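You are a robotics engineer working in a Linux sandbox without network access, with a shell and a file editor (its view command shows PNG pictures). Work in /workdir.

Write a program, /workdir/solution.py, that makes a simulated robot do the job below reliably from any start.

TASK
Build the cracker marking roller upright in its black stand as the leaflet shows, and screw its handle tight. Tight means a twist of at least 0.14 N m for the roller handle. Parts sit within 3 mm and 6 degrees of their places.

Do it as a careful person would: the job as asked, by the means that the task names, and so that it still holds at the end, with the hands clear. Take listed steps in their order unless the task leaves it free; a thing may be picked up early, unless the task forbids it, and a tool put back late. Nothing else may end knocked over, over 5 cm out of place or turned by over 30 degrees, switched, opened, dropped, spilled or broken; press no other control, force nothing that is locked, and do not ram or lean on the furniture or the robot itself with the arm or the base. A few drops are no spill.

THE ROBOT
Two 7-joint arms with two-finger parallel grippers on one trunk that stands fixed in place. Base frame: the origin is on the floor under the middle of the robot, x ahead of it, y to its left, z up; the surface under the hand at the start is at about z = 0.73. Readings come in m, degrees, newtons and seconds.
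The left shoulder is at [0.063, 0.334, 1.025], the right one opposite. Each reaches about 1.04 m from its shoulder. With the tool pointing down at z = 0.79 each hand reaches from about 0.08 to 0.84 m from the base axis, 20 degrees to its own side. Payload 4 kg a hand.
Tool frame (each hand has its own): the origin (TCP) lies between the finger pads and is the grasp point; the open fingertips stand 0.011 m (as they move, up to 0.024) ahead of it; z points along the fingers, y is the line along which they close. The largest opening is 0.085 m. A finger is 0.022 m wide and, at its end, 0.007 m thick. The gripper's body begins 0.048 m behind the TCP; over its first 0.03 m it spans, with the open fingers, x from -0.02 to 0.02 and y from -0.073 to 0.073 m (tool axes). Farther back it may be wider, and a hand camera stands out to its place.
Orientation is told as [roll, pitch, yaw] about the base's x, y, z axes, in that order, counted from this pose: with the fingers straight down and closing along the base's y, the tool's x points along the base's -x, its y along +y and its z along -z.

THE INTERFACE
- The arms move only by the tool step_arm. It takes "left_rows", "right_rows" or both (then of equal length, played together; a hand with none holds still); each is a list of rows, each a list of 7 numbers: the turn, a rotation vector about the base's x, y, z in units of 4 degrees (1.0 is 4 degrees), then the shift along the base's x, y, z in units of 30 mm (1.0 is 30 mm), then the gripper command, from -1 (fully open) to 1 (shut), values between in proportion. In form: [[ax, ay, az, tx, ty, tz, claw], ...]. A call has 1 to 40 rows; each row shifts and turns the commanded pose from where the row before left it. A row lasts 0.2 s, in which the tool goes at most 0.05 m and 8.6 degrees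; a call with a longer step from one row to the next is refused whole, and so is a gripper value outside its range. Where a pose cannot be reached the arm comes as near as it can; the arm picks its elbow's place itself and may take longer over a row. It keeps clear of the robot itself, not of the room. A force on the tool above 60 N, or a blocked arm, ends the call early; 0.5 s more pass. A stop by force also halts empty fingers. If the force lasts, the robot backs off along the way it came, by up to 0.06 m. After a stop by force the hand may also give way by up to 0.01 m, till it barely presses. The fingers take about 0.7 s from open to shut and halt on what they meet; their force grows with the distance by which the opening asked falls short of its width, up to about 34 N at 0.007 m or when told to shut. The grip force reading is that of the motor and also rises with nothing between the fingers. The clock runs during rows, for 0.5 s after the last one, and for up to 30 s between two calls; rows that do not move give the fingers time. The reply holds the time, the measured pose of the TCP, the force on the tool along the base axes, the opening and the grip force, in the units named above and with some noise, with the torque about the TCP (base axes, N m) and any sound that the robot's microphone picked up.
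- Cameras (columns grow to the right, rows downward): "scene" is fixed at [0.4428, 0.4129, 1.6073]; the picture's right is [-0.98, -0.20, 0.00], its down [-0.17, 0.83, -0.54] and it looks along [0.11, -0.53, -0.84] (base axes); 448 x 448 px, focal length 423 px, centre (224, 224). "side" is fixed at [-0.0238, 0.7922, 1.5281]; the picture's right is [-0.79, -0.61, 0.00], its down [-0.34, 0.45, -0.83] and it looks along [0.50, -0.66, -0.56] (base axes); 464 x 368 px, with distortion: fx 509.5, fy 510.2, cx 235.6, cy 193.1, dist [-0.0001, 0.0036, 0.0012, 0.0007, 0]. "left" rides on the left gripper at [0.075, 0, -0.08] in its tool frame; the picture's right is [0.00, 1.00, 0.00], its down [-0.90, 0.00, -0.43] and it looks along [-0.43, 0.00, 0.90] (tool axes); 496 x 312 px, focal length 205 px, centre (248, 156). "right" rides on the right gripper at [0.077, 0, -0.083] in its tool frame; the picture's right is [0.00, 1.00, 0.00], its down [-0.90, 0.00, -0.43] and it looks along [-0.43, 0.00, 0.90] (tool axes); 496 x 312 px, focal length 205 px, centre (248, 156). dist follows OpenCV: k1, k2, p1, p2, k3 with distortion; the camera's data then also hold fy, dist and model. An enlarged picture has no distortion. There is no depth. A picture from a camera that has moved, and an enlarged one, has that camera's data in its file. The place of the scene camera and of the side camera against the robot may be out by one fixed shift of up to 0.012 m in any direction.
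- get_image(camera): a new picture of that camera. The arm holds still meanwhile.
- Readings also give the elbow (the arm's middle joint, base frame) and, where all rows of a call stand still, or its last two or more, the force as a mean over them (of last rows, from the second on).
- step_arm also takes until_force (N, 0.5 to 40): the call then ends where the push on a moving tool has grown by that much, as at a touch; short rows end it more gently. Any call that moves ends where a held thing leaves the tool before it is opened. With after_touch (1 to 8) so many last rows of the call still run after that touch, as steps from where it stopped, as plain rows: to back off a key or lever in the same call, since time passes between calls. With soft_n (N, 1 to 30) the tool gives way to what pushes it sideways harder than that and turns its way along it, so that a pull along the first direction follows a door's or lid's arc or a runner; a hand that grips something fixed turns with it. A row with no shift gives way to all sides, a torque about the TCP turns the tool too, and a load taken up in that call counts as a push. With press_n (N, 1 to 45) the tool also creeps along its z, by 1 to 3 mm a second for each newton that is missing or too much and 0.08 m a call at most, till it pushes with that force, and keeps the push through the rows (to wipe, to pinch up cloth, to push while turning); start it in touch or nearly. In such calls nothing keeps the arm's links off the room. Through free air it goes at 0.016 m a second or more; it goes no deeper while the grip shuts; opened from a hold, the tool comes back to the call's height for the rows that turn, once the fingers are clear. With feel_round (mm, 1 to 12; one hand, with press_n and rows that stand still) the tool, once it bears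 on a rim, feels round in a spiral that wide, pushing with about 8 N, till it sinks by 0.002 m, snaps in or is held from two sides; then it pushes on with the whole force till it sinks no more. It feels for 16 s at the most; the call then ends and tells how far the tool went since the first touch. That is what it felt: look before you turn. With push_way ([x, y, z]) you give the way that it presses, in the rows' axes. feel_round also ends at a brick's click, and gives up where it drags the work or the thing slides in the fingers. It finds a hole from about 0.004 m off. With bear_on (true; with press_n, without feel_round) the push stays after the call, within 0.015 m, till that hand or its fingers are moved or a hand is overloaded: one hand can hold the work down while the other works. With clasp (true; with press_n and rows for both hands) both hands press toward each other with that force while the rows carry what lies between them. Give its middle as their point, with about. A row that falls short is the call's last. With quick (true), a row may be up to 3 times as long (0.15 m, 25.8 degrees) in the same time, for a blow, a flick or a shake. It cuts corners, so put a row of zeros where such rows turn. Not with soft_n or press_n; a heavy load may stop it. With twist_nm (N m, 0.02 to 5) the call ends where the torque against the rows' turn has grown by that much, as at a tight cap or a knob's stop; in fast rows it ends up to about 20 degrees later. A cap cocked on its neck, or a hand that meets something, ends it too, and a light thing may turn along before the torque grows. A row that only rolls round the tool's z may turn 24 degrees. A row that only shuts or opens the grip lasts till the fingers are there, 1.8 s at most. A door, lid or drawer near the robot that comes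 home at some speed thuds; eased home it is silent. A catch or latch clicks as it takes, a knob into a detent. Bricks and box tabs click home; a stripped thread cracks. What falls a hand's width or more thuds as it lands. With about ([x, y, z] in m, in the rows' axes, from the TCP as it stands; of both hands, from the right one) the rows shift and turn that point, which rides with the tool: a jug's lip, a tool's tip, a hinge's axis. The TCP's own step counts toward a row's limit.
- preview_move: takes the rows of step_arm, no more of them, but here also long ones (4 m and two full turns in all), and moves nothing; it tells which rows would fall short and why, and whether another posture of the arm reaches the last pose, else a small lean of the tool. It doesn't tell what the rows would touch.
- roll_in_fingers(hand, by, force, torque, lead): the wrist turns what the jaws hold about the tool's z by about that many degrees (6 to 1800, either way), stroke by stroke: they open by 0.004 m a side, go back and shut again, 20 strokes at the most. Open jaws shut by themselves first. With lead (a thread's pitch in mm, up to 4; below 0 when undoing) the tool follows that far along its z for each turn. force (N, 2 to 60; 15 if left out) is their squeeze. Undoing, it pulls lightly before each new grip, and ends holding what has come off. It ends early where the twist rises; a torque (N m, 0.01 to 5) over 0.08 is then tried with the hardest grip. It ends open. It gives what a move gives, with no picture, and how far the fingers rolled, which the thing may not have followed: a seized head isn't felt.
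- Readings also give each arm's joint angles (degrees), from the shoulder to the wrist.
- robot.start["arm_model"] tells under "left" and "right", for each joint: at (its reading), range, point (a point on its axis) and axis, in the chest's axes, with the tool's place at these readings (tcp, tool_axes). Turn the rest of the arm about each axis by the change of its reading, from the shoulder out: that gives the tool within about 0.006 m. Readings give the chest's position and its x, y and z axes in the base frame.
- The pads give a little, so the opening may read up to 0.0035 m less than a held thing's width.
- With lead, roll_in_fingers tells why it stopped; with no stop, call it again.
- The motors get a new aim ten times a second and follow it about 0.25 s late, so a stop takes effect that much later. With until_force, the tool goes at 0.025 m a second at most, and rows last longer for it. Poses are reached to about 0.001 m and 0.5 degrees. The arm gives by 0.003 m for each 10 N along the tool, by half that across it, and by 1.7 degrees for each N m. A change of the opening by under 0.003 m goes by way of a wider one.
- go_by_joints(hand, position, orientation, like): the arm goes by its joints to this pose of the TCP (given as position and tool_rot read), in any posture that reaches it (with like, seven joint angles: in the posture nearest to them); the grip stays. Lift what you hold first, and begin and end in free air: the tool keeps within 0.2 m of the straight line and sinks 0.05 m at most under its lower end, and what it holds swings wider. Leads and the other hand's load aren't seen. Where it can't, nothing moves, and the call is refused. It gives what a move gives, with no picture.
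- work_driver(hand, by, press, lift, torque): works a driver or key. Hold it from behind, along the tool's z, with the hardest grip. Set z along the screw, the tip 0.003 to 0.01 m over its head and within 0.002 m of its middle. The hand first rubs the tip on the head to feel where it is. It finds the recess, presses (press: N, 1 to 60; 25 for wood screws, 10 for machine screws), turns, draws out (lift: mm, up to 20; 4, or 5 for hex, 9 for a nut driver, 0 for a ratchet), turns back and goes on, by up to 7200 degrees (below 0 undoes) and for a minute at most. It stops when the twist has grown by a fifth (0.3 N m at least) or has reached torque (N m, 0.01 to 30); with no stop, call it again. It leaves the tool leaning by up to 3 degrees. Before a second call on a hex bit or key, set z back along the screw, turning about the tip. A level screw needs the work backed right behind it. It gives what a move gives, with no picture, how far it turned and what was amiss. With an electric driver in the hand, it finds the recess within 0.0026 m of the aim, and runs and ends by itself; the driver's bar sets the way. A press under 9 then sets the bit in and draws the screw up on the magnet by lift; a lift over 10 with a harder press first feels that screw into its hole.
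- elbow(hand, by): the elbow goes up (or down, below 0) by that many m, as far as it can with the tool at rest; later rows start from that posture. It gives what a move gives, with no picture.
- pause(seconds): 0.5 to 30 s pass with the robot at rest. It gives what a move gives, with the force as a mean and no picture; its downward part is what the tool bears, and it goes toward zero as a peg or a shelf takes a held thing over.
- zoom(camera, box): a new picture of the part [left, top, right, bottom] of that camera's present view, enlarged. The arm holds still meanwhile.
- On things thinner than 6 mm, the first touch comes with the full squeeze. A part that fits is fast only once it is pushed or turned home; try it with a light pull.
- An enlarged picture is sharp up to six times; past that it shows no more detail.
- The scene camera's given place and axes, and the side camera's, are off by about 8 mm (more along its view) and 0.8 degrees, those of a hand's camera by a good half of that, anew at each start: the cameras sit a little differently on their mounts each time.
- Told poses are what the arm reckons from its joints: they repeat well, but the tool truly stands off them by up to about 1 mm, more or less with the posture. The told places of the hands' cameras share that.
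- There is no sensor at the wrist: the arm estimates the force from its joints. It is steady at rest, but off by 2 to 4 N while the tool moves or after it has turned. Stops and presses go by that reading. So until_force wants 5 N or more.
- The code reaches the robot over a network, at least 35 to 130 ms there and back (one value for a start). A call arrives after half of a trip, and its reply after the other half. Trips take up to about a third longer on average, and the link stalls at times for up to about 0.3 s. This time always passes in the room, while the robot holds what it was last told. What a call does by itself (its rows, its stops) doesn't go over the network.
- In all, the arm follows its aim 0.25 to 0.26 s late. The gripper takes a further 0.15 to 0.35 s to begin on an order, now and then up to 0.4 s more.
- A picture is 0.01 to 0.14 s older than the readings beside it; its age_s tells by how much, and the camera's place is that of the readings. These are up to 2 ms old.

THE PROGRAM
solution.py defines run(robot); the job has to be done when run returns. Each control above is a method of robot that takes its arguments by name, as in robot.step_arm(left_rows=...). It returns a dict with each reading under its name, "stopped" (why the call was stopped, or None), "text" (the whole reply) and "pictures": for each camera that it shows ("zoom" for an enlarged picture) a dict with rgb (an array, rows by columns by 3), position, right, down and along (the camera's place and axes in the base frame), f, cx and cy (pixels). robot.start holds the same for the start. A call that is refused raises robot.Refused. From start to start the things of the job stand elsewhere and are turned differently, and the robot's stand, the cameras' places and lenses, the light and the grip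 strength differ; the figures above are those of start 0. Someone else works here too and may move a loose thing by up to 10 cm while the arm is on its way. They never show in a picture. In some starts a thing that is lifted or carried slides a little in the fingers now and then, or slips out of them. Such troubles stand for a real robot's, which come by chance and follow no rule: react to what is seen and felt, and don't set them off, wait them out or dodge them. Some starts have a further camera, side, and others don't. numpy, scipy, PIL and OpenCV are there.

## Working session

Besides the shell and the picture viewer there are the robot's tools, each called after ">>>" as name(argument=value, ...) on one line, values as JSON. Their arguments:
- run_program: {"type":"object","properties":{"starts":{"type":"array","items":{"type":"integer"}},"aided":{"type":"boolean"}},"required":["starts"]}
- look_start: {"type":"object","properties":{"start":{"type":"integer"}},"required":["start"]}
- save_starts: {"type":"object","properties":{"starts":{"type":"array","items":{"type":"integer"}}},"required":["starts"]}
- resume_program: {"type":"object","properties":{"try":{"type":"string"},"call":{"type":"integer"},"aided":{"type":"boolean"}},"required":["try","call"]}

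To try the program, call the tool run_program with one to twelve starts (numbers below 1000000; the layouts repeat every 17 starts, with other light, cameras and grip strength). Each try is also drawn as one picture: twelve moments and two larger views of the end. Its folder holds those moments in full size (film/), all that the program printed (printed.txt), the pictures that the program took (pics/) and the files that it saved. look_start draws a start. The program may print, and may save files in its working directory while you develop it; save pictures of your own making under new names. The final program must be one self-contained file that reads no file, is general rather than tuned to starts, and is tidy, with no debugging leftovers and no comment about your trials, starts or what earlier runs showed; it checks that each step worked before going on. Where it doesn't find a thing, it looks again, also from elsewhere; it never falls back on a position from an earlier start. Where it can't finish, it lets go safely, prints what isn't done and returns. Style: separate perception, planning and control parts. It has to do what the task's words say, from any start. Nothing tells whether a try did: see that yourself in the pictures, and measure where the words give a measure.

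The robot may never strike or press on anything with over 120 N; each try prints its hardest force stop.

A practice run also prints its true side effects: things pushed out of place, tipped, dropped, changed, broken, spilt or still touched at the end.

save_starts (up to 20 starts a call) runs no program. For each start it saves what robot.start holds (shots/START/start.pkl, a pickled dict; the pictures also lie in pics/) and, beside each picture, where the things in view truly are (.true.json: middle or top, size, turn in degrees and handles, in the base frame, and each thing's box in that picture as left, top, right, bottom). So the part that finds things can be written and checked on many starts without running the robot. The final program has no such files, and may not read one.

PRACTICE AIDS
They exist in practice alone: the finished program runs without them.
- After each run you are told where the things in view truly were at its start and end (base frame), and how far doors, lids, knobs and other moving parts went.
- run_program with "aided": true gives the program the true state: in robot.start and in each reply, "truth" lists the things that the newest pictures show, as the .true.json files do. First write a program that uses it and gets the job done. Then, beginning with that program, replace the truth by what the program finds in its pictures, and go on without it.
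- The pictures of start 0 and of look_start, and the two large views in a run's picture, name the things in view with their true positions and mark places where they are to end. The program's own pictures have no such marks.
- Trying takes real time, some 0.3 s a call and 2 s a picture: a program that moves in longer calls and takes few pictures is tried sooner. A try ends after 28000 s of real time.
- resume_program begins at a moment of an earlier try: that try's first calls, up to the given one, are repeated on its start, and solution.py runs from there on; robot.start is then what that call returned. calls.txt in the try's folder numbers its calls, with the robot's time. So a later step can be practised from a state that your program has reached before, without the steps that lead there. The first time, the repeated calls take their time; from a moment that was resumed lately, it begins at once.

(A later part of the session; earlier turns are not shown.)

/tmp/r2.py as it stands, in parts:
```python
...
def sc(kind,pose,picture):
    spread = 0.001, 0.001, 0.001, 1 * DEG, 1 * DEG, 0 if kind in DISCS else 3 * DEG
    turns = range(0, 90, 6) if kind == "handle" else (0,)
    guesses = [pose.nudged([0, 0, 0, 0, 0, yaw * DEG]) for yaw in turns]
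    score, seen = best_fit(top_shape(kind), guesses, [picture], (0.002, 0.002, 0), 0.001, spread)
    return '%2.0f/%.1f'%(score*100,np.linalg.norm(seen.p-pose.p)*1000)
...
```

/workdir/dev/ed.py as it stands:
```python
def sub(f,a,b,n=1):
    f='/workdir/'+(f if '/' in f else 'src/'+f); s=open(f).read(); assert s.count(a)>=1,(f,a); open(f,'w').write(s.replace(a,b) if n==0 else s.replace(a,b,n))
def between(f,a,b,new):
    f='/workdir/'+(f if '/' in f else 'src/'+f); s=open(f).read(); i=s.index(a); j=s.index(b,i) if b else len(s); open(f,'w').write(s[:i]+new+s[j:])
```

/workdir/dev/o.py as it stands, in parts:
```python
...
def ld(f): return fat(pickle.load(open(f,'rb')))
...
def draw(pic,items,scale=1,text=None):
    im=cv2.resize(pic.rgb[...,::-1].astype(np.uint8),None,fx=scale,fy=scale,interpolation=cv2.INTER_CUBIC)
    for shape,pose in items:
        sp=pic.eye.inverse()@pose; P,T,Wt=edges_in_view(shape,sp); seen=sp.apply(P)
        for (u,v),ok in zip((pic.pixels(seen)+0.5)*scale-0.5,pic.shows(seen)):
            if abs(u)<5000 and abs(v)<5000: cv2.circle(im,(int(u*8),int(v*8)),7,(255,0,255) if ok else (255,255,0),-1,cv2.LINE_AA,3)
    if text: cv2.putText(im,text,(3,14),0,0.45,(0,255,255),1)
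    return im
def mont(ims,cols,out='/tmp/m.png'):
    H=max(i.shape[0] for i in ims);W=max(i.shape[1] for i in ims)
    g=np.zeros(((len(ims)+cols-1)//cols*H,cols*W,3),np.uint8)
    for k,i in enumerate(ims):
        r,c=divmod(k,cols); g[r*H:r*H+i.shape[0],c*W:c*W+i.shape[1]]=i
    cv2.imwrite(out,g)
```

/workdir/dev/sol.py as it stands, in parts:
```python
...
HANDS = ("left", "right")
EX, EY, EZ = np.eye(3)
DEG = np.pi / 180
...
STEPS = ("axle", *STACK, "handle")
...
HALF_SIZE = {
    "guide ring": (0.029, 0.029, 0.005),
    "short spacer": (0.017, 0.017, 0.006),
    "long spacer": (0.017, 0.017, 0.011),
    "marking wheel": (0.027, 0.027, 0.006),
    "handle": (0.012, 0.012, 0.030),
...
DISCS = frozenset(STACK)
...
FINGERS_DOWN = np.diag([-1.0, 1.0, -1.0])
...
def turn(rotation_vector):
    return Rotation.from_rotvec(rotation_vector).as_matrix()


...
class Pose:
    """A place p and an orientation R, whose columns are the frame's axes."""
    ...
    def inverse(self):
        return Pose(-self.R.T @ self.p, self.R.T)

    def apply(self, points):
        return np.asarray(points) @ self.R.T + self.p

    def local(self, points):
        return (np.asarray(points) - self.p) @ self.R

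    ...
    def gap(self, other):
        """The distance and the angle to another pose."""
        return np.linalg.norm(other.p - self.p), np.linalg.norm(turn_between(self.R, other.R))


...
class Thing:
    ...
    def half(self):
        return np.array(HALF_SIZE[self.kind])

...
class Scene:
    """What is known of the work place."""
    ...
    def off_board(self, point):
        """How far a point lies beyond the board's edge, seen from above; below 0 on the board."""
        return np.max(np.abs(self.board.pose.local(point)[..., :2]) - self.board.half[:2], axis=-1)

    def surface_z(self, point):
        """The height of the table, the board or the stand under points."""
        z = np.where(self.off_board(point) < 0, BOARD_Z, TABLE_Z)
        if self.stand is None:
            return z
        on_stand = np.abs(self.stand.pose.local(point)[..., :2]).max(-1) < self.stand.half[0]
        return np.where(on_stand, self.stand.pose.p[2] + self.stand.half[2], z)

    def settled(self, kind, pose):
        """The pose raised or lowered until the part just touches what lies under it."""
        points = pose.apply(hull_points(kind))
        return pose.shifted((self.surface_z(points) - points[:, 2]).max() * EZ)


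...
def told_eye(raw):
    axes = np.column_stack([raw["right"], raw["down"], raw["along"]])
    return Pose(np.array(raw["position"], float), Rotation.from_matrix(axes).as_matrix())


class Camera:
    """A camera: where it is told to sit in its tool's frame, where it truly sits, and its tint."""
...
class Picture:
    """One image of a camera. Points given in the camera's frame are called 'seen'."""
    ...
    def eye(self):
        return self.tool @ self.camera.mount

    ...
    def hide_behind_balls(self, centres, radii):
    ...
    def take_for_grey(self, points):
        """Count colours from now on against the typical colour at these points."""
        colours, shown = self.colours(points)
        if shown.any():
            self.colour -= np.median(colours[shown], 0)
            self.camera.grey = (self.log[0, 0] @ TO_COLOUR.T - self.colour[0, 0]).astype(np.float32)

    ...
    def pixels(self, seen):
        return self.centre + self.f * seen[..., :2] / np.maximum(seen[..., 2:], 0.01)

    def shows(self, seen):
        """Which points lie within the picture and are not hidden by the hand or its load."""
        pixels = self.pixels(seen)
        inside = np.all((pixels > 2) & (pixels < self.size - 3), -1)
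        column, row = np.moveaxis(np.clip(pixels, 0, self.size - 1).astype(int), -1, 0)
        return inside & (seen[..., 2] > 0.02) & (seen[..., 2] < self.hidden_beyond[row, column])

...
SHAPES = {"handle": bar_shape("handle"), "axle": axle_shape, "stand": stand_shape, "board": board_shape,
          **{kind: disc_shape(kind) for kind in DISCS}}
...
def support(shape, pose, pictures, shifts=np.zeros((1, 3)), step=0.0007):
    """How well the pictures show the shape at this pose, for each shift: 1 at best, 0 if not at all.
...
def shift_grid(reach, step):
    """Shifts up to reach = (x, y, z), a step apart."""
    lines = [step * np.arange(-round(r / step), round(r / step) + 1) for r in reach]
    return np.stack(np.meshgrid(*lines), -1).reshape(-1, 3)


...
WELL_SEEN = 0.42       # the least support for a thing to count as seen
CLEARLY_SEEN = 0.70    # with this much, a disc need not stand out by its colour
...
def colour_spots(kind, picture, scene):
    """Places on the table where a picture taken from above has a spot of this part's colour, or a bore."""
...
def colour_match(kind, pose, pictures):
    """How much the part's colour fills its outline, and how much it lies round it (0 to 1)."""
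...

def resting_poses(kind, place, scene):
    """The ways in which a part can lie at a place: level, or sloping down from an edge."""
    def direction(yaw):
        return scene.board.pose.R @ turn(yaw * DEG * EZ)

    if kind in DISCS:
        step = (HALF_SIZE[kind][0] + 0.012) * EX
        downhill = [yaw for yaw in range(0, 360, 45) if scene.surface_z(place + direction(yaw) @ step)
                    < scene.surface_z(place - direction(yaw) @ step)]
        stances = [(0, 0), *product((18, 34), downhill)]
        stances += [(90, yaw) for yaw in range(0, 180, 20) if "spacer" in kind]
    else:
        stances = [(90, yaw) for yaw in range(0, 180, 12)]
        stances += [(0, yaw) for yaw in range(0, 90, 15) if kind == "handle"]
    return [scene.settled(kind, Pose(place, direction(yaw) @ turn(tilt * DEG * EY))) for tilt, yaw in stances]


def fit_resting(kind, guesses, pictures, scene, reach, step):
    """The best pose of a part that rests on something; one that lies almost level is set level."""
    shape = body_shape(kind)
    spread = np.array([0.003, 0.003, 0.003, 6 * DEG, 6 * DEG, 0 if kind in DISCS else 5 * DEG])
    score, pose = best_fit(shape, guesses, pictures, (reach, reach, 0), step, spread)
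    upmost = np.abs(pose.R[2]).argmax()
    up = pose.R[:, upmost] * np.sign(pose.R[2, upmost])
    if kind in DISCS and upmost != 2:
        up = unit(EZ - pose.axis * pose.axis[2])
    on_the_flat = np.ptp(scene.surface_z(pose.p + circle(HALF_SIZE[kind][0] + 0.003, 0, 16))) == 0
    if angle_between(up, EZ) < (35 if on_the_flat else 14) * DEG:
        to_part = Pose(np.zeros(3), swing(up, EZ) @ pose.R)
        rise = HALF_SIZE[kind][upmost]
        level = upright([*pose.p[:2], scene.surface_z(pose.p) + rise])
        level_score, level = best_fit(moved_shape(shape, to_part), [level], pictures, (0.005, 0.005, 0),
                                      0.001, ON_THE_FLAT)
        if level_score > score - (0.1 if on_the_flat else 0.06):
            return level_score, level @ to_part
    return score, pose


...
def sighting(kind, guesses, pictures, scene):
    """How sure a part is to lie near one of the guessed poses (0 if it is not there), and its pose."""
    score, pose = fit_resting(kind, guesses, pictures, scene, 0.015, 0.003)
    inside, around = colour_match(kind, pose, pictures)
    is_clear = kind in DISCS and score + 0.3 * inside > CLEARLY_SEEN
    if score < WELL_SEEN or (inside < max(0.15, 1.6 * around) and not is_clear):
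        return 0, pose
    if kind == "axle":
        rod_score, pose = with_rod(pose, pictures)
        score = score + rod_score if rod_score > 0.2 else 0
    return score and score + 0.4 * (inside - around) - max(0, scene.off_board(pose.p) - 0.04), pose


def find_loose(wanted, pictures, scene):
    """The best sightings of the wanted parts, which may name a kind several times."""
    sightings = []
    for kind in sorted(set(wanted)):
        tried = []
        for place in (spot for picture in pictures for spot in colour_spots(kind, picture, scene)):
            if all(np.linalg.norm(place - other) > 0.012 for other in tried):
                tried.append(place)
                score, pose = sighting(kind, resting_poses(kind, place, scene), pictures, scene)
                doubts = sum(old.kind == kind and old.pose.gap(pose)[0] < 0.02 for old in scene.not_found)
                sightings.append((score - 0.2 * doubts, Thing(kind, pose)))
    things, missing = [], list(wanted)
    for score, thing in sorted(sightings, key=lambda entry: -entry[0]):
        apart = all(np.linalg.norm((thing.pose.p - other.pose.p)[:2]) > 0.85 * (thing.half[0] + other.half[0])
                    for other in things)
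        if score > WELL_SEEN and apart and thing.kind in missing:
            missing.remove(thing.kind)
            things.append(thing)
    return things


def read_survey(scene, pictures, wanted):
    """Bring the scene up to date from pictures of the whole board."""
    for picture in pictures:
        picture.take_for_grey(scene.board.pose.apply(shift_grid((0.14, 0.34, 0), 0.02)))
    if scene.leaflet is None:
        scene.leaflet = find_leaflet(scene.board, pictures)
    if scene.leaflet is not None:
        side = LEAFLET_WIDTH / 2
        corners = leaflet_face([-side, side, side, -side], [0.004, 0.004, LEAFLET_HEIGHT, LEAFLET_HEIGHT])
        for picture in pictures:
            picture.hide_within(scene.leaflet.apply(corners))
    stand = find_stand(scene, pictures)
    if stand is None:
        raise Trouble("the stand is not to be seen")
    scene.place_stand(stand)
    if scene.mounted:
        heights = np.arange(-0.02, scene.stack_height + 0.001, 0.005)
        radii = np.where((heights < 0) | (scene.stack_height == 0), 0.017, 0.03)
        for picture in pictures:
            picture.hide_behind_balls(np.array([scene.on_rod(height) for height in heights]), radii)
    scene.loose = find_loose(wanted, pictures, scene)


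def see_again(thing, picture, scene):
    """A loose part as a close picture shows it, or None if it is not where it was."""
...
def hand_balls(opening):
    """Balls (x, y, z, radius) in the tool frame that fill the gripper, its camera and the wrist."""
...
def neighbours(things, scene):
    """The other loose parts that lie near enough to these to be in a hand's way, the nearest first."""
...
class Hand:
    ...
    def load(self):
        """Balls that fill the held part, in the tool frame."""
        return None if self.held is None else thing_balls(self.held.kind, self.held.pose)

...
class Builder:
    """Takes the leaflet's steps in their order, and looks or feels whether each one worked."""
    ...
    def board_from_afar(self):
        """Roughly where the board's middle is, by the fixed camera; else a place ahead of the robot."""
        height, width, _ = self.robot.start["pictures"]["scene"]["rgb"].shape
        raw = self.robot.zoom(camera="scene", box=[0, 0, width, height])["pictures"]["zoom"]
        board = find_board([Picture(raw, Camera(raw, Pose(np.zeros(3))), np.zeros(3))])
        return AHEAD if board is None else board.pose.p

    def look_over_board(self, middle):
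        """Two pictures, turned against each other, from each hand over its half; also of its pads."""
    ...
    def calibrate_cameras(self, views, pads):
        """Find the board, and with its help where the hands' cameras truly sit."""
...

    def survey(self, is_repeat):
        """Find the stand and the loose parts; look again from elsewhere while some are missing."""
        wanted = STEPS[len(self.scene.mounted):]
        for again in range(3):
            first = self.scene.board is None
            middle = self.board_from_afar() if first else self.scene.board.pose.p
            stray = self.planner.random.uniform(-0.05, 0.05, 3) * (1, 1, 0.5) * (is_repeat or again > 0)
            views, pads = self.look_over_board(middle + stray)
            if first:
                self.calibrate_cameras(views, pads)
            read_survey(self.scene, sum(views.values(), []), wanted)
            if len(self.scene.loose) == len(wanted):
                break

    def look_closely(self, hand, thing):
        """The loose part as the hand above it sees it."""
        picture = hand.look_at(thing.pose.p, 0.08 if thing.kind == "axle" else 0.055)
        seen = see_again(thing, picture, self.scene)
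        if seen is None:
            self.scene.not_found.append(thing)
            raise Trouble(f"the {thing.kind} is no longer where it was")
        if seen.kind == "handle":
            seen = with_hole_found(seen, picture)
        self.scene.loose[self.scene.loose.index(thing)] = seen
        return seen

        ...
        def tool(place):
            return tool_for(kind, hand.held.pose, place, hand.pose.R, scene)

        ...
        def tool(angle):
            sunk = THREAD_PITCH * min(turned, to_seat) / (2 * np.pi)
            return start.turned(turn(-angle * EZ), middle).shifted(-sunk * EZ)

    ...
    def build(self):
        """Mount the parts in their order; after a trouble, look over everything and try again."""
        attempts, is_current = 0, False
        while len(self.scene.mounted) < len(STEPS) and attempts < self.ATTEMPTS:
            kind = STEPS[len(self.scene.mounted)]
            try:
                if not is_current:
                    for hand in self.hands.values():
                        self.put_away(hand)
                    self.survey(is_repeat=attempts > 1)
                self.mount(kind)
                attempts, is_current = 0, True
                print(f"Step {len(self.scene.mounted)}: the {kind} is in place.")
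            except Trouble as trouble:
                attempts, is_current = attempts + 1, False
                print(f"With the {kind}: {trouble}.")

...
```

View /tmp/m.png

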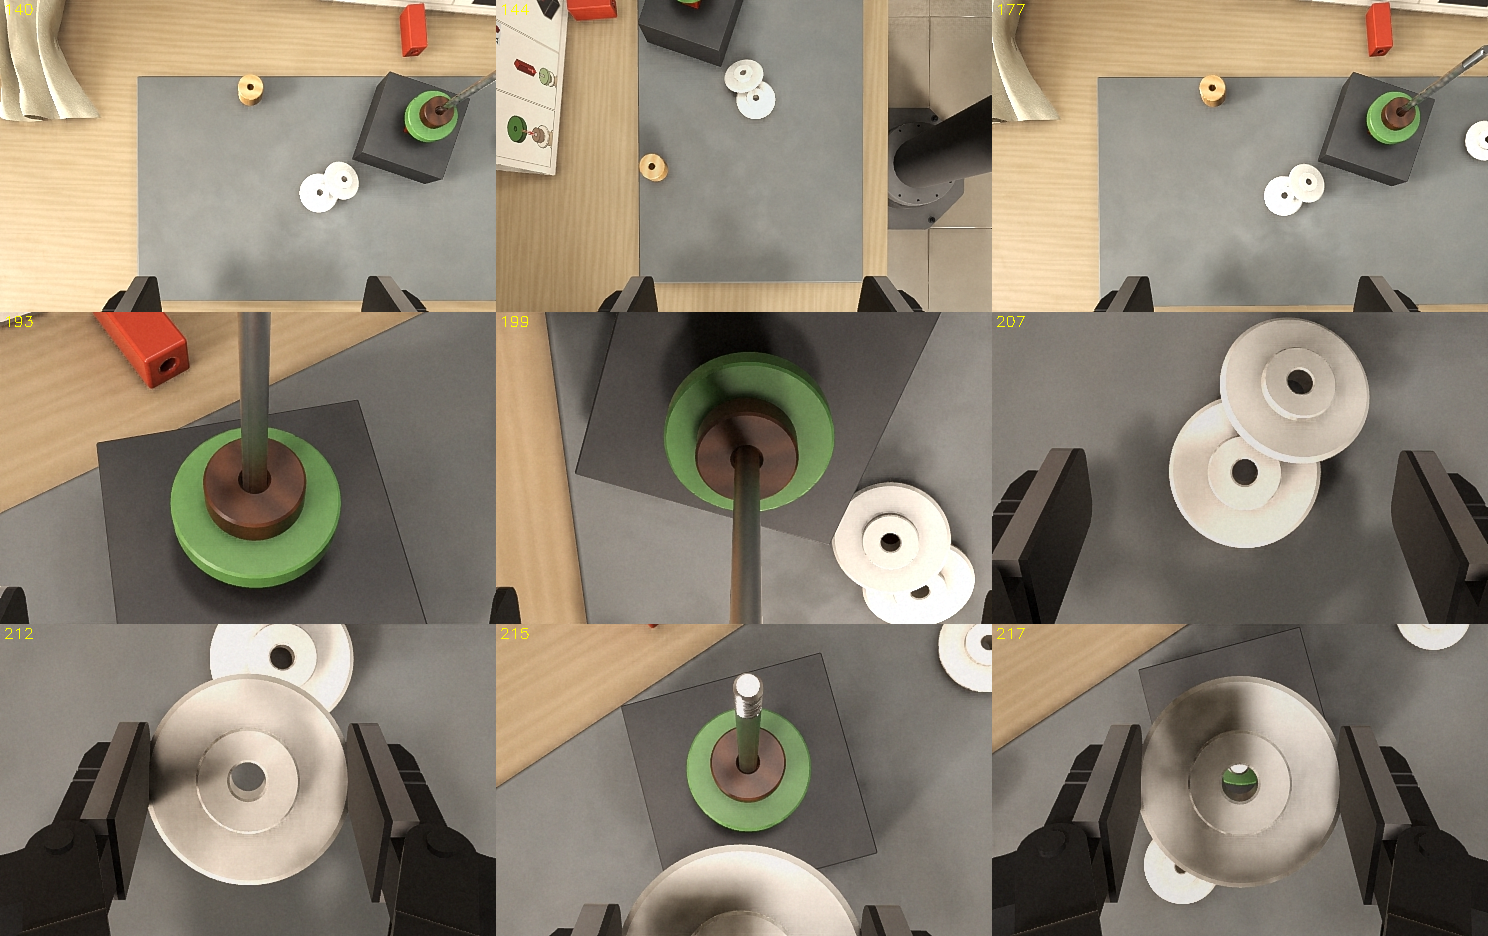

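```bash
cd /workdir; cat > /tmp/e.py <<'E'
exec(open('dev/ed.py').read())
F='src/11_find.py'; J='src/40_job.py'
between(F,'def resting_poses(','def fit_resting','''def resting_poses(kind, place, scene, is_propped=False):
    """The ways in which a part can lie at a place: level, sloping down from an edge, or propped up."""
    def direction(yaw):
        return scene.board.pose.R @ turn(yaw * DEG * EZ)

    if is_propped:
        stances = (product((15, 30, 50), range(0, 360, 45)) if kind in DISCS
                   else product((72,), range(0, 360, 12)))
    elif kind in DISCS:
        step = (HALF_SIZE[kind][0] + 0.012) * EX
        downhill = [yaw for yaw in range(0, 360, 45) if scene.surface_z(place + direction(yaw) @ step)
                    < scene.surface_z(place - direction(yaw) @ step)]
        stances = [(0, 0), *product((18, 34), downhill)]
        stances += [(90, yaw) for yaw in range(0, 180, 20) if "spacer" in kind]
    else:
        stances = [(90, yaw) for yaw in range(0, 180, 12)]
        stances += [(0, yaw) for yaw in range(0, 90, 15) if kind == "handle"]
    return [scene.settled(kind, Pose(place, direction(yaw) @ turn(tilt * DEG * EY))) for tilt, yaw in stances]


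''')
sub(F,'''    is_clear = kind in DISCS and score + 0.3 * inside > CLEARLY_SEEN
    if score < WELL_SEEN or (inside < max(0.15, 1.6 * around) and not is_clear):
''','''    stands_out = inside > 1.6 * around or (kind in DISCS and score + 0.3 * inside > CLEARLY_SEEN)
    if score < WELL_SEEN or inside < 0.15 or not stands_out:
''')
between(F,'def find_loose(','def read_survey','''def all_sightings(kind, pictures, scene, is_propped):
    """Each place where such a part may lie, as (how sure, part)."""
    tried, sightings = [], []
    for place in (spot for picture in pictures for spot in colour_spots(kind, picture, scene)):
        if all(np.linalg.norm(place - other) > 0.012 for other in tried):
            tried.append(place)
            score, pose = sighting(kind, resting_poses(kind, place, scene, is_propped), pictures, scene)
            doubts = sum(old.kind == kind and old.pose.gap(pose)[0] < 0.02 for old in scene.not_found)
            sightings.append((score - 0.2 * doubts, Thing(kind, pose)))
    return sightings


def find_loose(wanted, pictures, scene):
    """The best sightings of the wanted parts, which may name a kind several times.

    Parts that are not found lying by themselves are then sought propped up on others.
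    """
    things, missing = [], list(wanted)
    for is_propped in (False, True):
        sightings = sum((all_sightings(kind, pictures, scene, is_propped) for kind in sorted(set(missing))), [])
        for score, thing in sorted(sightings, key=lambda entry: -entry[0]):
            share = 0.45 if is_propped and thing.kind in DISCS else 0.85
            is_apart = all(np.hypot(*(thing.pose.p - other.pose.p)[:2]) > share * (thing.half + other.half)[0]
                           for other in things)
            if score > WELL_SEEN and is_apart and thing.kind in missing:
                missing.remove(thing.kind)
                things.append(thing)
    return things


''')
E
python3 /tmp/e.py; cat src/*.py > dev/sol.py; awk 'length>110{print FILENAME":"FNR": "length}' src/*.py
cat > dev/re.py.txt <<'E'
E
rm dev/re.py.txt
cat > dev/replay.py <<'E'
"""rebuild Picture objects from a final-type run's pics"""
exec(open('/workdir/dev/o.py').read())
def raw(f):
    j=json.load(open(f[:-4]+'.json')); j['rgb']=cv2.imread(f)[...,::-1]; return j
class Run:
    def __init__(s,name,tools):
        s.d='/workdir/runs/%s/pics/'%name; s.Z=[int(f[-12:-9]) for f in sorted(glob.glob(s.d+'*zoom.png'))]; s.cam={}
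        for h in HANDS:
            r=raw(s.d+'000_%s.png'%h); s.cam[h]=Camera(r,Pose(np.array(tools[h+'_position']),Rotation.from_euler('xyz',tools[h+'_tool_rot'],degrees=True).as_matrix()@FINGERS_DOWN))
        z=s.Z[1:9]; views={'left':[s.pic(n,'left') for n in (z[1],z[3])],'right':[s.pic(n,'right') for n in (z[5],z[7])]}
        pads={'left':[s.pic(n,'left',None) for n in (z[0],z[2])],'right':[s.pic(n,'right',None) for n in (z[4],z[6])]}
        class B: pass
        b=B(); b.scene=s.scene=Scene(); b.hands={h:B() for h in HANDS}
        for h in HANDS: b.hands[h].camera=s.cam[h]; b.hands[h].opening=0.0852
        Builder.calibrate_cameras(b,views,pads); read_survey(s.scene,sum(views.values(),[]),[])
    def pic(s,n,h,opening=0.085):
        r=raw(s.d+'%03d_zoom.png'%n); c=s.cam[h]; p=Picture(r,c,(told_eye(r)@c.told_mount.inverse()).p)
        if opening: b=hand_balls(opening); p.hide_behind_balls(p.tool.apply(b[:,:3]),b[:,3])
        return p
E
ls shots | tr '\n' ' '
```

```text
src/11_find.py:239: 112
0 1 10 11 12 13 14 15 16 17 18 19 2 21 22 24 26 29 3 30 31 35 4 48 5 6 7 8 9 
```

>>> save_starts(starts=[51])

```text
shots/51: start.pkl, pics/000_scene.true.json, pics/000_right.true.json, pics/000_left.true.json, pics/000_side.true.json
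```

```bash
cd /workdir; cat > /tmp/p1.py <<'E'
exec(open('dev/replay.py').read())
R=Run('027_start51',pickle.load(open('shots/51/start.pkl','rb'))); sc=R.scene; sc.mounted=list(STEPS[:3]); ims=[]
for ns in ((140,144,149,153),(159,163,168,171),(177,180,186,189)):
    pics=[R.pic(n,h) for n,h in zip(ns,('left','left','right','right'))]; t=time.time()
    read_survey(sc,pics,STEPS[3:]); print(len(sc.loose),[(x.pose.p.round(3).tolist(),round(np.degrees(x.tilt))) for x in sc.loose if x.kind=='marking wheel'],time.time()-t)
    p=pics[1]; im=draw(p,[(SHAPES[x.kind],x.pose) for x in sc.loose],3); u,v=(3*p.pixels(p.eye.local([0.57,0.03,0.745]))).astype(int); ims.append(im[max(0,v-156):v+156,u-200:u+200])
p=R.pic(207,'left',0.074)
for h in HANDS:
  p=R.pic(207,h,0.074); p.take_for_grey(sc.board.pose.apply(shift_grid((0.14,0.34,0),0.02))); items=[]
  for x in sc.loose:
    if x.kind=='marking wheel' and x.pose.p[1]>-0.1:
        s=see_again(x,p,sc); print(h,s and (s.pose.p,np.degrees(s.tilt),support(SHAPES[x.kind],s.pose,[p]))); items+=[(SHAPES[x.kind],s.pose)] if s else []
  ims.append(draw(p,items))
mont(ims,3)
E
python3 /tmp/p1.py
```

```text
8 [([0.65, -0.235, 0.746], 0), ([0.591, 0.013, 0.75], 20), ([0.574, 0.043, 0.746], 0)] 22.349028825759888
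8 [([0.65, -0.235, 0.746], 0), ([0.591, 0.013, 0.75], 20), ([0.841, 0.021, 0.751], 57)] 21.049411296844482
8 [([0.65, -0.235, 0.746], 0), ([0.591, 0.013, 0.75], 20), ([0.838, -0.056, 0.747], 55)] 20.284987449645996
left (array([0.5904, 0.0156, 0.7401]), np.float64(20.706557806734057), array([0.7646]))
left None
right (array([0.5919, 0.0117, 0.7521]), np.float64(21.11007769105793), array([0.7721]))
right None
```

View /tmp/m.png

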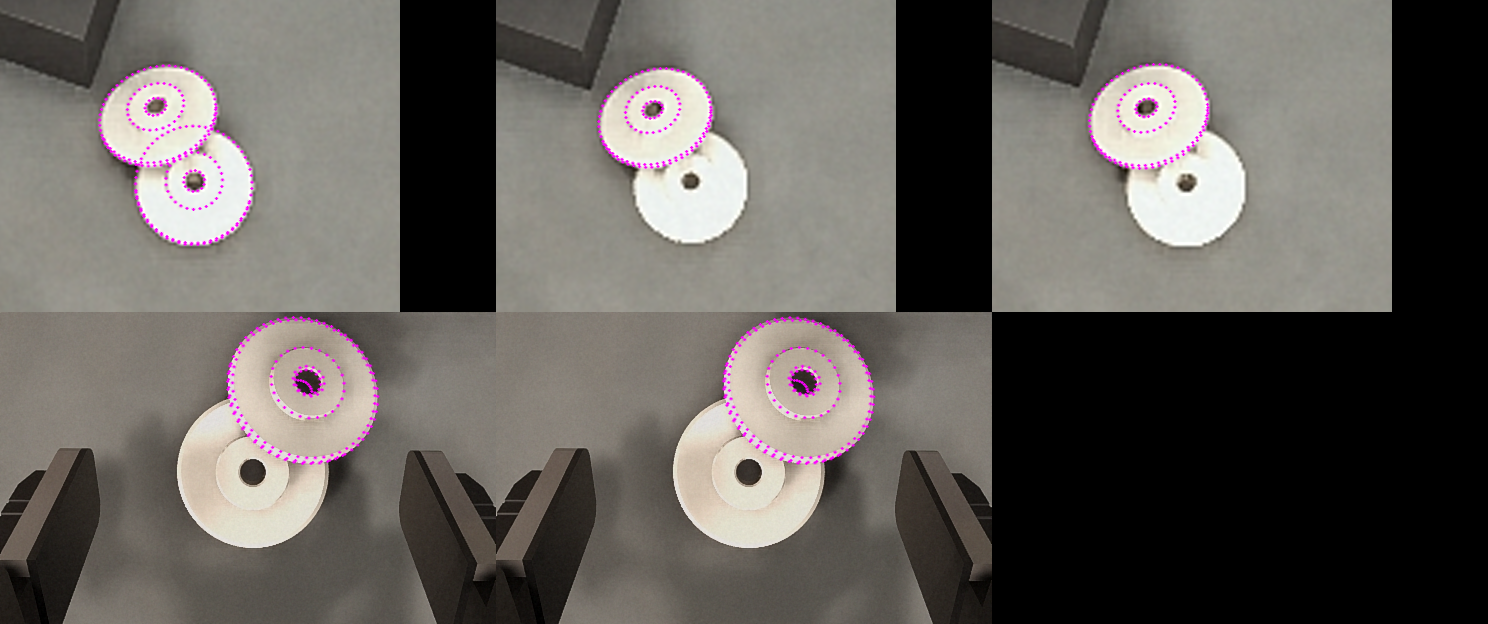

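```bash
cd /workdir; cat > /tmp/e.py <<'E'
exec(open('dev/ed.py').read())
F='src/11_find.py'; J='src/40_job.py'
sub(F,'''        stances = (product((15, 30, 50), range(0, 360, 45)) if kind in DISCS
                   else product((72,), range(0, 360, 12)))
''','''        stances = product((15, 30, 45, 60), range(0, 360, 45))
''')
between(F,'def find_loose(','def read_survey','''def spacing(thing, others):
    """The distance from above to the nearest of other things: 1 where round ones would just touch."""
    return min((np.hypot(*(thing.pose.p - other.pose.p)[:2]) / (thing.half[0] + other.half[0])
                for other in others), default=np.inf)


def find_loose(wanted, pictures, scene):
    """The best sightings of the wanted parts, which may name a kind several times.

    Discs that are not found lying by themselves are then sought on or under their neighbours.
    """
    things, missing, sightings = [], list(wanted), []
    for is_propped in (False, True):
        kinds = DISCS.intersection(missing) if is_propped else set(missing)
        for kind in sorted(kinds):
            sightings += all_sightings(kind, pictures, scene, is_propped)
        for score, thing in sorted(sightings, key=lambda entry: -entry[0]):
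            if is_propped:
                has_room = 0.45 < spacing(thing, [*things, scene.stand]) < 1.5
            else:
                has_room = spacing(thing, things) > 0.85
            if score > WELL_SEEN and has_room and thing.kind in kinds and thing.kind in missing:
                missing.remove(thing.kind)
                things.append(thing)
    return things


''')
between(J,'    def survey(self','    def look_closely','''    def survey(self, failures):
        """Find the stand and the loose parts; while some are missing, look again from farther and farther off."""
        wanted = STEPS[len(self.scene.mounted):]
        for again in range(3):
            first = self.scene.board is None
            middle = self.board_from_afar() if first else self.scene.board.pose.p
            spread = min(0.04 * (again + max(0, failures - 1)), 0.12)
            stray = self.planner.random.uniform(-spread, spread, 3) * (0.7, 1, 0.3)
            views, pads = self.look_over_board(middle + stray)
            if first:
                self.calibrate_cameras(views, pads)
            read_survey(self.scene, sum(views.values(), []), wanted)
            if len(self.scene.loose) == len(wanted):
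                break

''')
sub(J,'''"""Find the stand and the loose parts; while some are missing, look again from farther and farther off."""''','''"""Find the stand and the loose parts; while some are missing, look again from elsewhere."""''')
sub(J,'self.survey(is_repeat=attempts > 1)','self.survey(failures=attempts)')
E
python3 /tmp/e.py; grep -n "spacing" src/*.py | grep -v "11_find" | head; cat src/*.py > dev/sol.py; awk 'length>110{print FILENAME":"FNR": "length}' src/*.py; python3 /tmp/p1.py
```

```text
src/10_pictures.py:155:def line_edge(start, end, weight=1.0, spacing=0.003):
src/10_pictures.py:157:    count = max(1, round(np.linalg.norm(end - start) / spacing))
src/10_pictures.py:182:def box_edges(half, eye, rounding=0.0, spacing=0.003):
src/10_pictures.py:193:                edges.append(line_edge(*ends, CREASE if all(shows) else 1, spacing))
src/10_pictures.py:227:def bar_shape(kind, spacing=0.003):
src/10_pictures.py:229:    return lambda eye: box_edges(HALF_SIZE[kind], eye, BAR_ROUNDING[kind], spacing)
src/10_pictures.py:260:    return box_edges(HALF_SIZE["stand"], eye, spacing=0.006)
src/10_pictures.py:268:    edges = box_edges(HALF_SIZE["board"], eye, spacing=0.015)
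8 [([0.65, -0.235, 0.746], 0), ([0.591, 0.013, 0.75], 20), ([0.574, 0.043, 0.746], 0)] 22.4734890460968
8 [([0.65, -0.235, 0.746], 0), ([0.591, 0.013, 0.75], 20), ([0.574, 0.043, 0.746], 0)] 21.71594762802124
8 [([0.65, -0.235, 0.746], 0), ([0.591, 0.013, 0.75], 20), ([0.835, -0.059, 0.751], 57)] 22.352231979370117
left (array([0.5904, 0.0156, 0.7401]), np.float64(20.706557806734057), array([0.7646]))
left None
right (array([0.5919, 0.0117, 0.7521]), np.float64(21.11007769105793), array([0.7721]))
right None
```

```bash
cd /workdir; cat > /tmp/p2.py <<'E'
exec(open('dev/replay.py').read())
R=Run('027_start51',pickle.load(open('shots/51/start.pkl','rb'))); sc=R.scene; sc.mounted=list(STEPS[:3]); ims=[]; print(sc.leaflet)
for ns in ((177,180,186,189),):
    pics=[R.pic(n,h) for n,h in zip(ns,('left','left','right','right'))]; t=time.time()
    read_survey(sc,pics,[])
    for pr in (False,True):
        S=[(s,x) for s,x in all_sightings('marking wheel',pics,sc,pr) if s>0]
        for s,x in S: print(pr,round(s,2),x.pose.p,round(np.degrees(x.tilt)),support(SHAPES[x.kind],x.pose,pics),np.round(colour_match(x.kind,x.pose,pics),2))
    ims=[draw(p,[(SHAPES[x.kind],x.pose) for s,x in S],1.5) for p in pics]
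mont(ims,2)
E
python3 /tmp/p2.py
```

```text
Pose(p=array([ 0.8451, -0.0654,  0.73  ]), R=array([[ 0.9976,  0.0698,  0.    ],
       [-0.0698,  0.9976,  0.    ],
       [ 0.    ,  0.    ,  1.    ]]))
False 1.2 [ 0.6497 -0.2346  0.746 ] 0 [0.9204] [0.88 0.18]
False 0.87 [0.5738 0.0434 0.746 ] 0 [0.6529] [0.93 0.4 ]
False 0.97 [0.5908 0.013  0.7505] 20 [0.7401] [0.85 0.28]
False 0.65 [0.5904 0.0139 0.746 ] 0 [0.4236] [0.85 0.29]
False 0.65 [0.5905 0.0138 0.746 ] 0 [0.4256] [0.85 0.29]
False 0.87 [0.5738 0.0435 0.746 ] 0 [0.6543] [0.93 0.4 ]
True 1.2 [ 0.6497 -0.2346  0.746 ] 0 [0.9202] [0.88 0.18]
True 0.87 [0.5739 0.0434 0.746 ] 0 [0.6535] [0.93 0.4 ]
True 0.97 [0.5907 0.013  0.7508] 21 [0.7455] [0.85 0.28]
True 0.66 [0.5905 0.0137 0.746 ] 0 [0.4305] [0.85 0.29]
True 0.72 [0.7021 0.4066 0.7527] 58 [0.5466] [0.74 0.14]
True 0.9 [ 0.8347 -0.0595  0.7513] 57 [0.7882] [0.55 0.12]
True 0.5 [ 0.3208 -0.404   0.7534] 63 [0.5548] [0.84 0.83]
True 0.47 [ 0.315  -0.4043  0.753 ] 63 [0.5487] [0.83 0.86]
True 0.54 [ 0.3476 -0.3834  0.7527] 65 [0.5257] [0.71 0.58]
```

View /tmp/m.png

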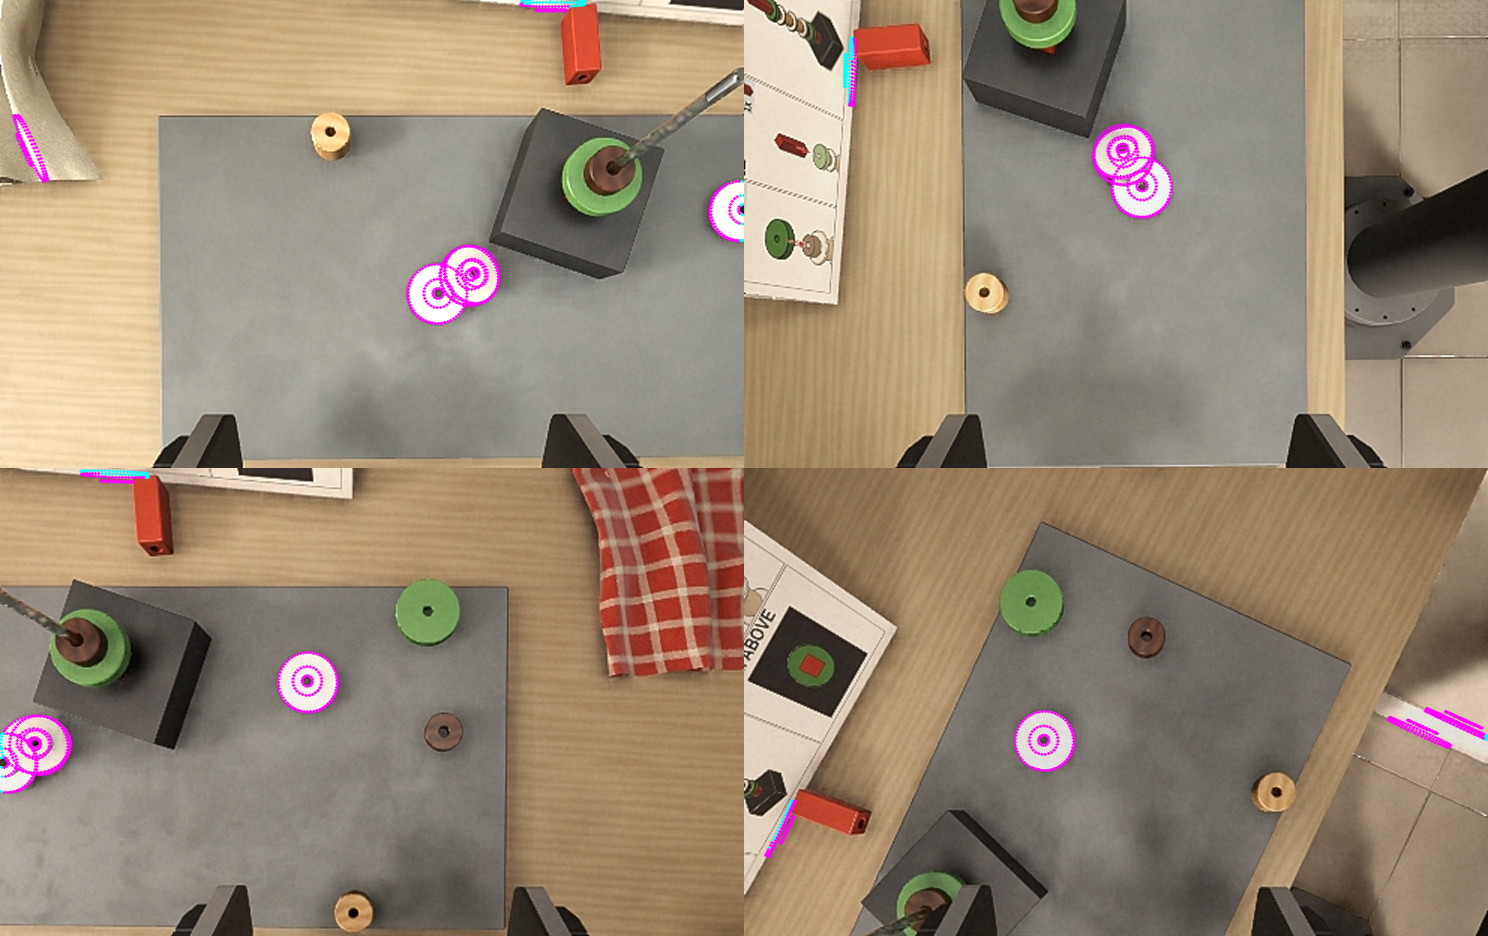

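```bash
cd /workdir; sed -i 's/product((15, 30, 45, 60), range(0, 360, 45))/product((14, 28, 42), range(0, 360, 45))/' src/11_find.py; sed -i 's/def spacing(thing, others)/def nearness(thing, others)/; s/< spacing(thing/< nearness(thing/; s/= spacing(thing/= nearness(thing/' src/11_find.py; sed -i 's/nearness/separation/' src/11_find.py; cat src/*.py > dev/sol.py; python3 /tmp/p1.py | head -3
cat > dev/phantom.py <<'E'
"""all later surveys, asking for one more of each disc than there is"""
exec(open('/workdir/dev/o.py').read())
part,n=int(sys.argv[1]),int(sys.argv[2])
F=[f for r in ('022','025') for f in sorted(glob.glob('/workdir/runs/%s_*/ov/*read_survey.pkl'%r)) if '001_' not in f and 'start34' not in f]
for f in F[part::n]:
    scene,pics,wanted=ld(f); scene.not_found=[]; t=time.process_time()
    tag=os.path.basename(f)[:-4]; L=open(os.path.dirname(f)+'/../log.txt').read().split(tag)[1].split('\n')[1:12]
    old=[]
    for l in L:
        if not l.startswith('#    '): break
        old.append((l[6:].split('[')[0].strip(),np.array(l.split('[')[1].split(']')[0].split(),float)))
    read_survey(scene,pics,list(wanted)+sorted(DISCS))
    same=lambda a,t:a[0]==t.kind and np.linalg.norm(a[1]-t.pose.p)<0.008
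    print(f[14:26],tag[:3],len(old),len(wanted),'lost',[(a[0],a[1].round(3).tolist()) for a in old if not any(same(a,t) for t in scene.loose)],'new',[(t.kind,t.pose.p.round(3).tolist(),round(np.degrees(t.tilt))) for t in scene.loose if not any(same(a,t) for a in old)],'%.0fs'%(time.process_time()-t),flush=True)
E
export OMP_NUM_THREADS=1 OPENBLAS_NUM_THREADS=1; (timeout 480 python3 dev/phantom.py 0 2 > /tmp/a0 2>&1 & timeout 480 python3 dev/phantom.py 1 2 > /tmp/a1 2>&1; wait); cat /tmp/a0 /tmp/a1
```

```text
8 [([0.65, -0.235, 0.746], 0), ([0.591, 0.013, 0.75], 20), ([0.574, 0.043, 0.746], 0)] 21.706835746765137
8 [([0.65, -0.235, 0.746], 0), ([0.591, 0.013, 0.75], 20), ([0.574, 0.043, 0.746], 0)] 20.885183334350586
8 [([0.65, -0.235, 0.746], 0), ([0.591, 0.013, 0.75], 20), ([0.574, 0.043, 0.746], 0)] 20.493348598480225
022_start0/o 066 1 1 lost [] new [] 42s
022_start1/o 051 2 2 lost [] new [] 42s
022_start16/ 065 1 1 lost [] new [('short spacer', [0.18, -0.439, 0.747], 90)] 36s
022_start3/o 028 6 6 lost [] new [('short spacer', [0.829, -0.17, 0.746], 91), ('long spacer', [0.412, -0.077, 0.747], 106), ('marking wheel', [0.8, -0.119, 0.743], 58)] 29s
022_start3/o 034 6 6 lost [] new [('long spacer', [0.413, -0.075, 0.749], 102)] 34s
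025_start13/ 018 8 8 lost [] new [] 42s
025_start13/ 048 3 3 lost [] new [] 44s
025_start44/ 019 8 8 lost [] new [] 42s
025_start9/o 013 9 9 lost [] new [] 44s
022_start1/o 023 7 7 lost [] new [('short spacer', [0.231, 0.025, 0.747], 90)] 36s
022_start11/ 044 3 3 lost [] new [('short spacer', [0.185, -0.439, 0.746], 90)] 37s
022_start19/ 016 10 10 lost [] new [('short spacer', [0.233, 0.05, 0.747], 90)] 33s
022_start3/o 031 6 6 lost [] new [('long spacer', [0.412, -0.077, 0.747], 106)] 36s
022_start7/o 033 5 5 lost [] new [('marking wheel', [0.791, 0.056, 0.742], 53)] 41s
025_start13/ 036 5 5 lost [] new [] 40s
025_start37/ 012 9 9 lost [] new [('long spacer', [0.413, -0.079, 0.748], 103)] 34s
025_start6/o 012 9 9 lost [] new [('short spacer', [0.767, -0.427, 0.747], 99)] 38s
025_start9/o 016 9 9 lost [] new [] 41s
```

```bash
cd /workdir; cat > /tmp/ph2.py <<'E'
exec(open('/workdir/dev/o.py').read())
part,n=int(sys.argv[1]),int(sys.argv[2])
F=[f for r in ('022','025') for f in sorted(glob.glob('/workdir/runs/%s_*/ov/*read_survey.pkl'%r)) if ('start34' not in f or '001_' in f or '039_' in f)]
out=[]
for f in F[part::n]:
    scene,pics,wanted=ld(f); scene.not_found=[]
    tag=os.path.basename(f)[:-4]; L=open(os.path.dirname(f)+'/../log.txt').read().split(tag)[1].split('\n')[1:12]
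    old=[]
    for l in L:
        if not l.startswith('#    '): break
        old.append((l[6:].split('[')[0].strip(),np.array(l.split('[')[1].split(']')[0].split(),float)))
    read_survey(scene,pics,[])
    for kind in ('short spacer','long spacer'):
        S=sorted([e for e in all_sightings(kind,pics,scene,False) if e[0]>WELL_SEEN],key=lambda e:-e[0]); got=[]
        for s,t in S:
            if separation(t,got)<0.85: continue
            got.append(t); near=[a[0] for a in old if np.linalg.norm((a[1]-t.pose.p)[:2])<0.02]
            nv=sum(bool(p.shows(p.eye.local(t.pose.p))) for p in pics)
            print(f[14:26],tag[:3],kind[:5],'REAL' if kind in near else 'OTHER' if near else 'PHANTOM','%.2f %.2f'%(s,support(SHAPES[kind],t.pose,pics)[0]),np.round(colour_match(kind,t.pose,pics),2),round(np.degrees(t.tilt)),nv,t.pose.p,'%.3f'%scene.off_board(t.pose.p),flush=True)
E
export OMP_NUM_THREADS=1 OPENBLAS_NUM_THREADS=1; (timeout 560 python3 /tmp/ph2.py 0 2 > /tmp/a0 2>&1 & timeout 560 python3 /tmp/ph2.py 1 2 > /tmp/a1 2>&1; wait); cat /tmp/a0 /tmp/a1 | grep -v REAL; echo; cat /tmp/a0 /tmp/a1 | grep REAL | sort -k5 -n | head -8;  cat /tmp/a0 /tmp/a1 | grep -c REAL; cat /tmp/a0 /tmp/a1 | grep REAL | grep -E "\] +(8[0-9]|9[0-9]) "
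```

```text
022_start0/o 001 short OTHER 0.90 0.86 [0.19 0.09] 4 2 [ 0.4411 -0.2785  0.7524] -0.020
022_start0/o 001 short OTHER 0.88 0.83 [0.17 0.06] 6 2 [0.713  0.1377 0.757 ] -0.028
022_start1/o 001 short OTHER 0.87 0.82 [0.16 0.01] 0 2 [ 0.5268 -0.294   0.746 ] -0.113
022_start11/ 001 short OTHER 0.71 0.65 [0.17 0.02] 0 4 [ 0.5152 -0.1349  0.746 ] -0.125
022_start14/ 001 short OTHER 0.55 0.49 [0.33 0.16] 76 2 [ 0.2257 -0.0712  0.7585] -0.002
022_start16/ 001 short PHANTOM 0.51 0.51 [0.2  0.05] 90 1 [ 0.1811 -0.4387  0.747 ] 0.089
022_start19/ 001 short OTHER 0.83 0.78 [0.16 0.04] 0 2 [ 0.5415 -0.3876  0.746 ] -0.033
022_start22/ 001 short OTHER 0.73 0.75 [0.15 0.19] 4 2 [ 0.592  -0.4079  0.749 ] 0.000
022_start22/ 001 short PHANTOM 0.45 0.48 [0.39 0.16] 101 0 [ 0.9108 -0.3494  0.747 ] 0.166
022_start3/o 028 short PHANTOM 0.58 0.69 [0.18 0.33] 91 0 [ 0.8286 -0.1697  0.7457] 0.089
022_start3/o 028 long  PHANTOM 0.58 0.46 [0.36 0.05] 106 2 [ 0.412  -0.0771  0.7475] 0.008
022_start3/o 034 long  PHANTOM 0.60 0.49 [0.33 0.05] 102 2 [ 0.4128 -0.0753  0.7492] 0.007
025_start34/ 039 short PHANTOM 0.85 0.85 [0.16 0.17] 109 0 [ 0.3809 -0.1392  0.7462] 0.039
025_start34/ 039 long  PHANTOM 1.00 0.80 [0.71 0.22] 0 2 [0.7133 0.1371 0.751 ] -0.026
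025_start37/ 001 short OTHER 0.92 0.84 [0.21 0.02] 0 2 [ 0.5352 -0.2854  0.746 ] -0.114
025_start37/ 001 long  PHANTOM 0.48 0.43 [0.26 0.13] 103 3 [ 0.4116 -0.1157  0.7462] 0.009
025_start4/o 001 long  PHANTOM 0.50 0.43 [0.39 0.21] 104 2 [ 0.3606 -0.4417  0.7468] 0.009
025_start50/ 001 short PHANTOM 0.52 0.49 [0.16 0.09] 102 2 [0.2914 0.2575 0.7468] 0.008
025_start6/o 012 short OTHER 0.97 0.90 [0.19 0.02] 3 2 [0.3139 0.0174 0.754 ] -0.043
025_start6/o 012 short OTHER 0.86 0.79 [0.19 0.02] 0 2 [ 0.3308 -0.4523  0.746 ] -0.060
025_start6/o 012 short PHANTOM 0.49 0.57 [0.36 0.21] 99 1 [ 0.7669 -0.4266  0.7471] 0.176
025_start6/o 012 short PHANTOM 0.47 0.64 [0.22 0.47] 83 1 [ 0.5121 -0.6327  0.7467] 0.112
022_start1/o 023 short OTHER 0.66 0.61 [0.15 0.02] 0 3 [ 0.4533 -0.0618  0.746 ] -0.133
022_start1/o 023 short PHANTOM 0.47 0.49 [0.18 0.09] 90 1 [0.2308 0.0246 0.747 ] 0.089
022_start10/ 001 short OTHER 0.71 0.70 [0.15 0.14] 0 2 [ 0.5029 -0.4033  0.746 ] -0.016
022_start11/ 044 short PHANTOM 0.42 0.47 [0.16 0.04] 90 1 [ 0.1855 -0.4385  0.7458] 0.135
022_start15/ 001 short OTHER 0.77 0.70 [0.2  0.01] 0 3 [ 0.6513 -0.1798  0.746 ] -0.089
022_start16/ 065 short PHANTOM 0.52 0.50 [0.21 0.05] 90 1 [ 0.1801 -0.439   0.747 ] 0.090
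022_start19/ 016 short PHANTOM 0.45 0.46 [0.17 0.09] 90 1 [0.2333 0.05   0.747 ] 0.085
022_start3/o 001 short OTHER 0.85 0.80 [0.15 0.01] 0 2 [ 0.535  -0.2874  0.746 ] -0.115
022_start3/o 001 short PHANTOM 0.44 0.43 [0.4  0.11] 90 0 [ 0.8245 -0.5611  0.747 ] 0.142
022_start3/o 031 long  PHANTOM 0.54 0.42 [0.35 0.06] 106 2 [ 0.4119 -0.0771  0.7467] 0.008
022_start7/o 001 short OTHER 0.55 0.53 [0.17 0.11] 4 3 [ 0.7217 -0.0842  0.7497] -0.009
022_start8/o 001 long  PHANTOM 0.52 0.43 [0.29 0.06] 102 2 [ 0.3997 -0.2542  0.747 ] 0.009
025_start13/ 036 short OTHER 0.69 0.61 [0.21 0.03] 0 3 [ 0.4405 -0.0482  0.746 ] -0.069
025_start34/ 001 short OTHER 0.82 0.77 [0.19 0.07] 0 2 [ 0.4378 -0.2799  0.746 ] -0.018
025_start34/ 001 short PHANTOM 0.47 0.42 [0.2  0.07] 90 0 [0.4294 0.3198 0.747 ] 0.021
025_start34/ 001 long  PHANTOM 0.94 0.81 [0.42 0.08] 0 2 [0.7132 0.1374 0.751 ] -0.026
025_start36/ 001 short OTHER 0.84 0.80 [0.15 0.04] 0 2 [ 0.5418 -0.3887  0.746 ] -0.032
025_start36/ 001 long  PHANTOM 0.61 0.54 [0.27 0.1 ] 103 0 [ 0.3126 -0.0896  0.757 ] 0.006
025_start37/ 012 short OTHER 0.99 0.92 [0.2  0.02] 2 2 [ 0.5347 -0.2848  0.754 ] -0.114
025_start37/ 012 long  PHANTOM 0.57 0.48 [0.29 0.05] 103 3 [ 0.4125 -0.0792  0.7483] 0.008
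025_start6/o 001 short OTHER 0.86 0.80 [0.18 0.02] 0 2 [ 0.3309 -0.4524  0.746 ] -0.060
025_start6/o 001 short OTHER 0.83 0.75 [0.2  0.02] 0 2 [0.3129 0.0169 0.746 ] -0.042
025_start9/o 016 short OTHER 0.46 0.42 [0.23 0.12] 0 3 [ 0.3079 -0.0358  0.736 ] 0.012

025_start34/ 039 long  REAL 0.51 0.45 [0.28 0.14] 103 2 [ 0.4106 -0.1257  0.7433] 0.009
022_start14/ 001 long  REAL 0.70 0.53 [0.54 0.12] 19 1 [ 0.2096 -0.0598  0.7479] 0.014
025_start13/ 001 long  REAL 0.72 0.58 [0.44 0.09] 26 3 [ 0.3614 -0.0965  0.7504] 0.010
025_start4/o 001 long  REAL 0.84 0.68 [0.63 0.23] 28 3 [ 0.7007 -0.1695  0.7456] 0.011
022_start19/ 016 long  REAL 0.85 0.69 [0.63 0.21] 22 2 [ 0.6501 -0.236   0.7462] 0.014
025_start37/ 012 short REAL 0.87 0.75 [0.3  0.01] 0 2 [0.523  0.1709 0.746 ] -0.103
022_start22/ 001 long  REAL 0.88 0.69 [0.67 0.2 ] 26 2 [0.7546 0.2434 0.7487] 0.012
022_start7/o 033 long  REAL 0.88 0.66 [0.73 0.18] 31 3 [ 0.7379 -0.2031  0.7486] 0.008
134
```

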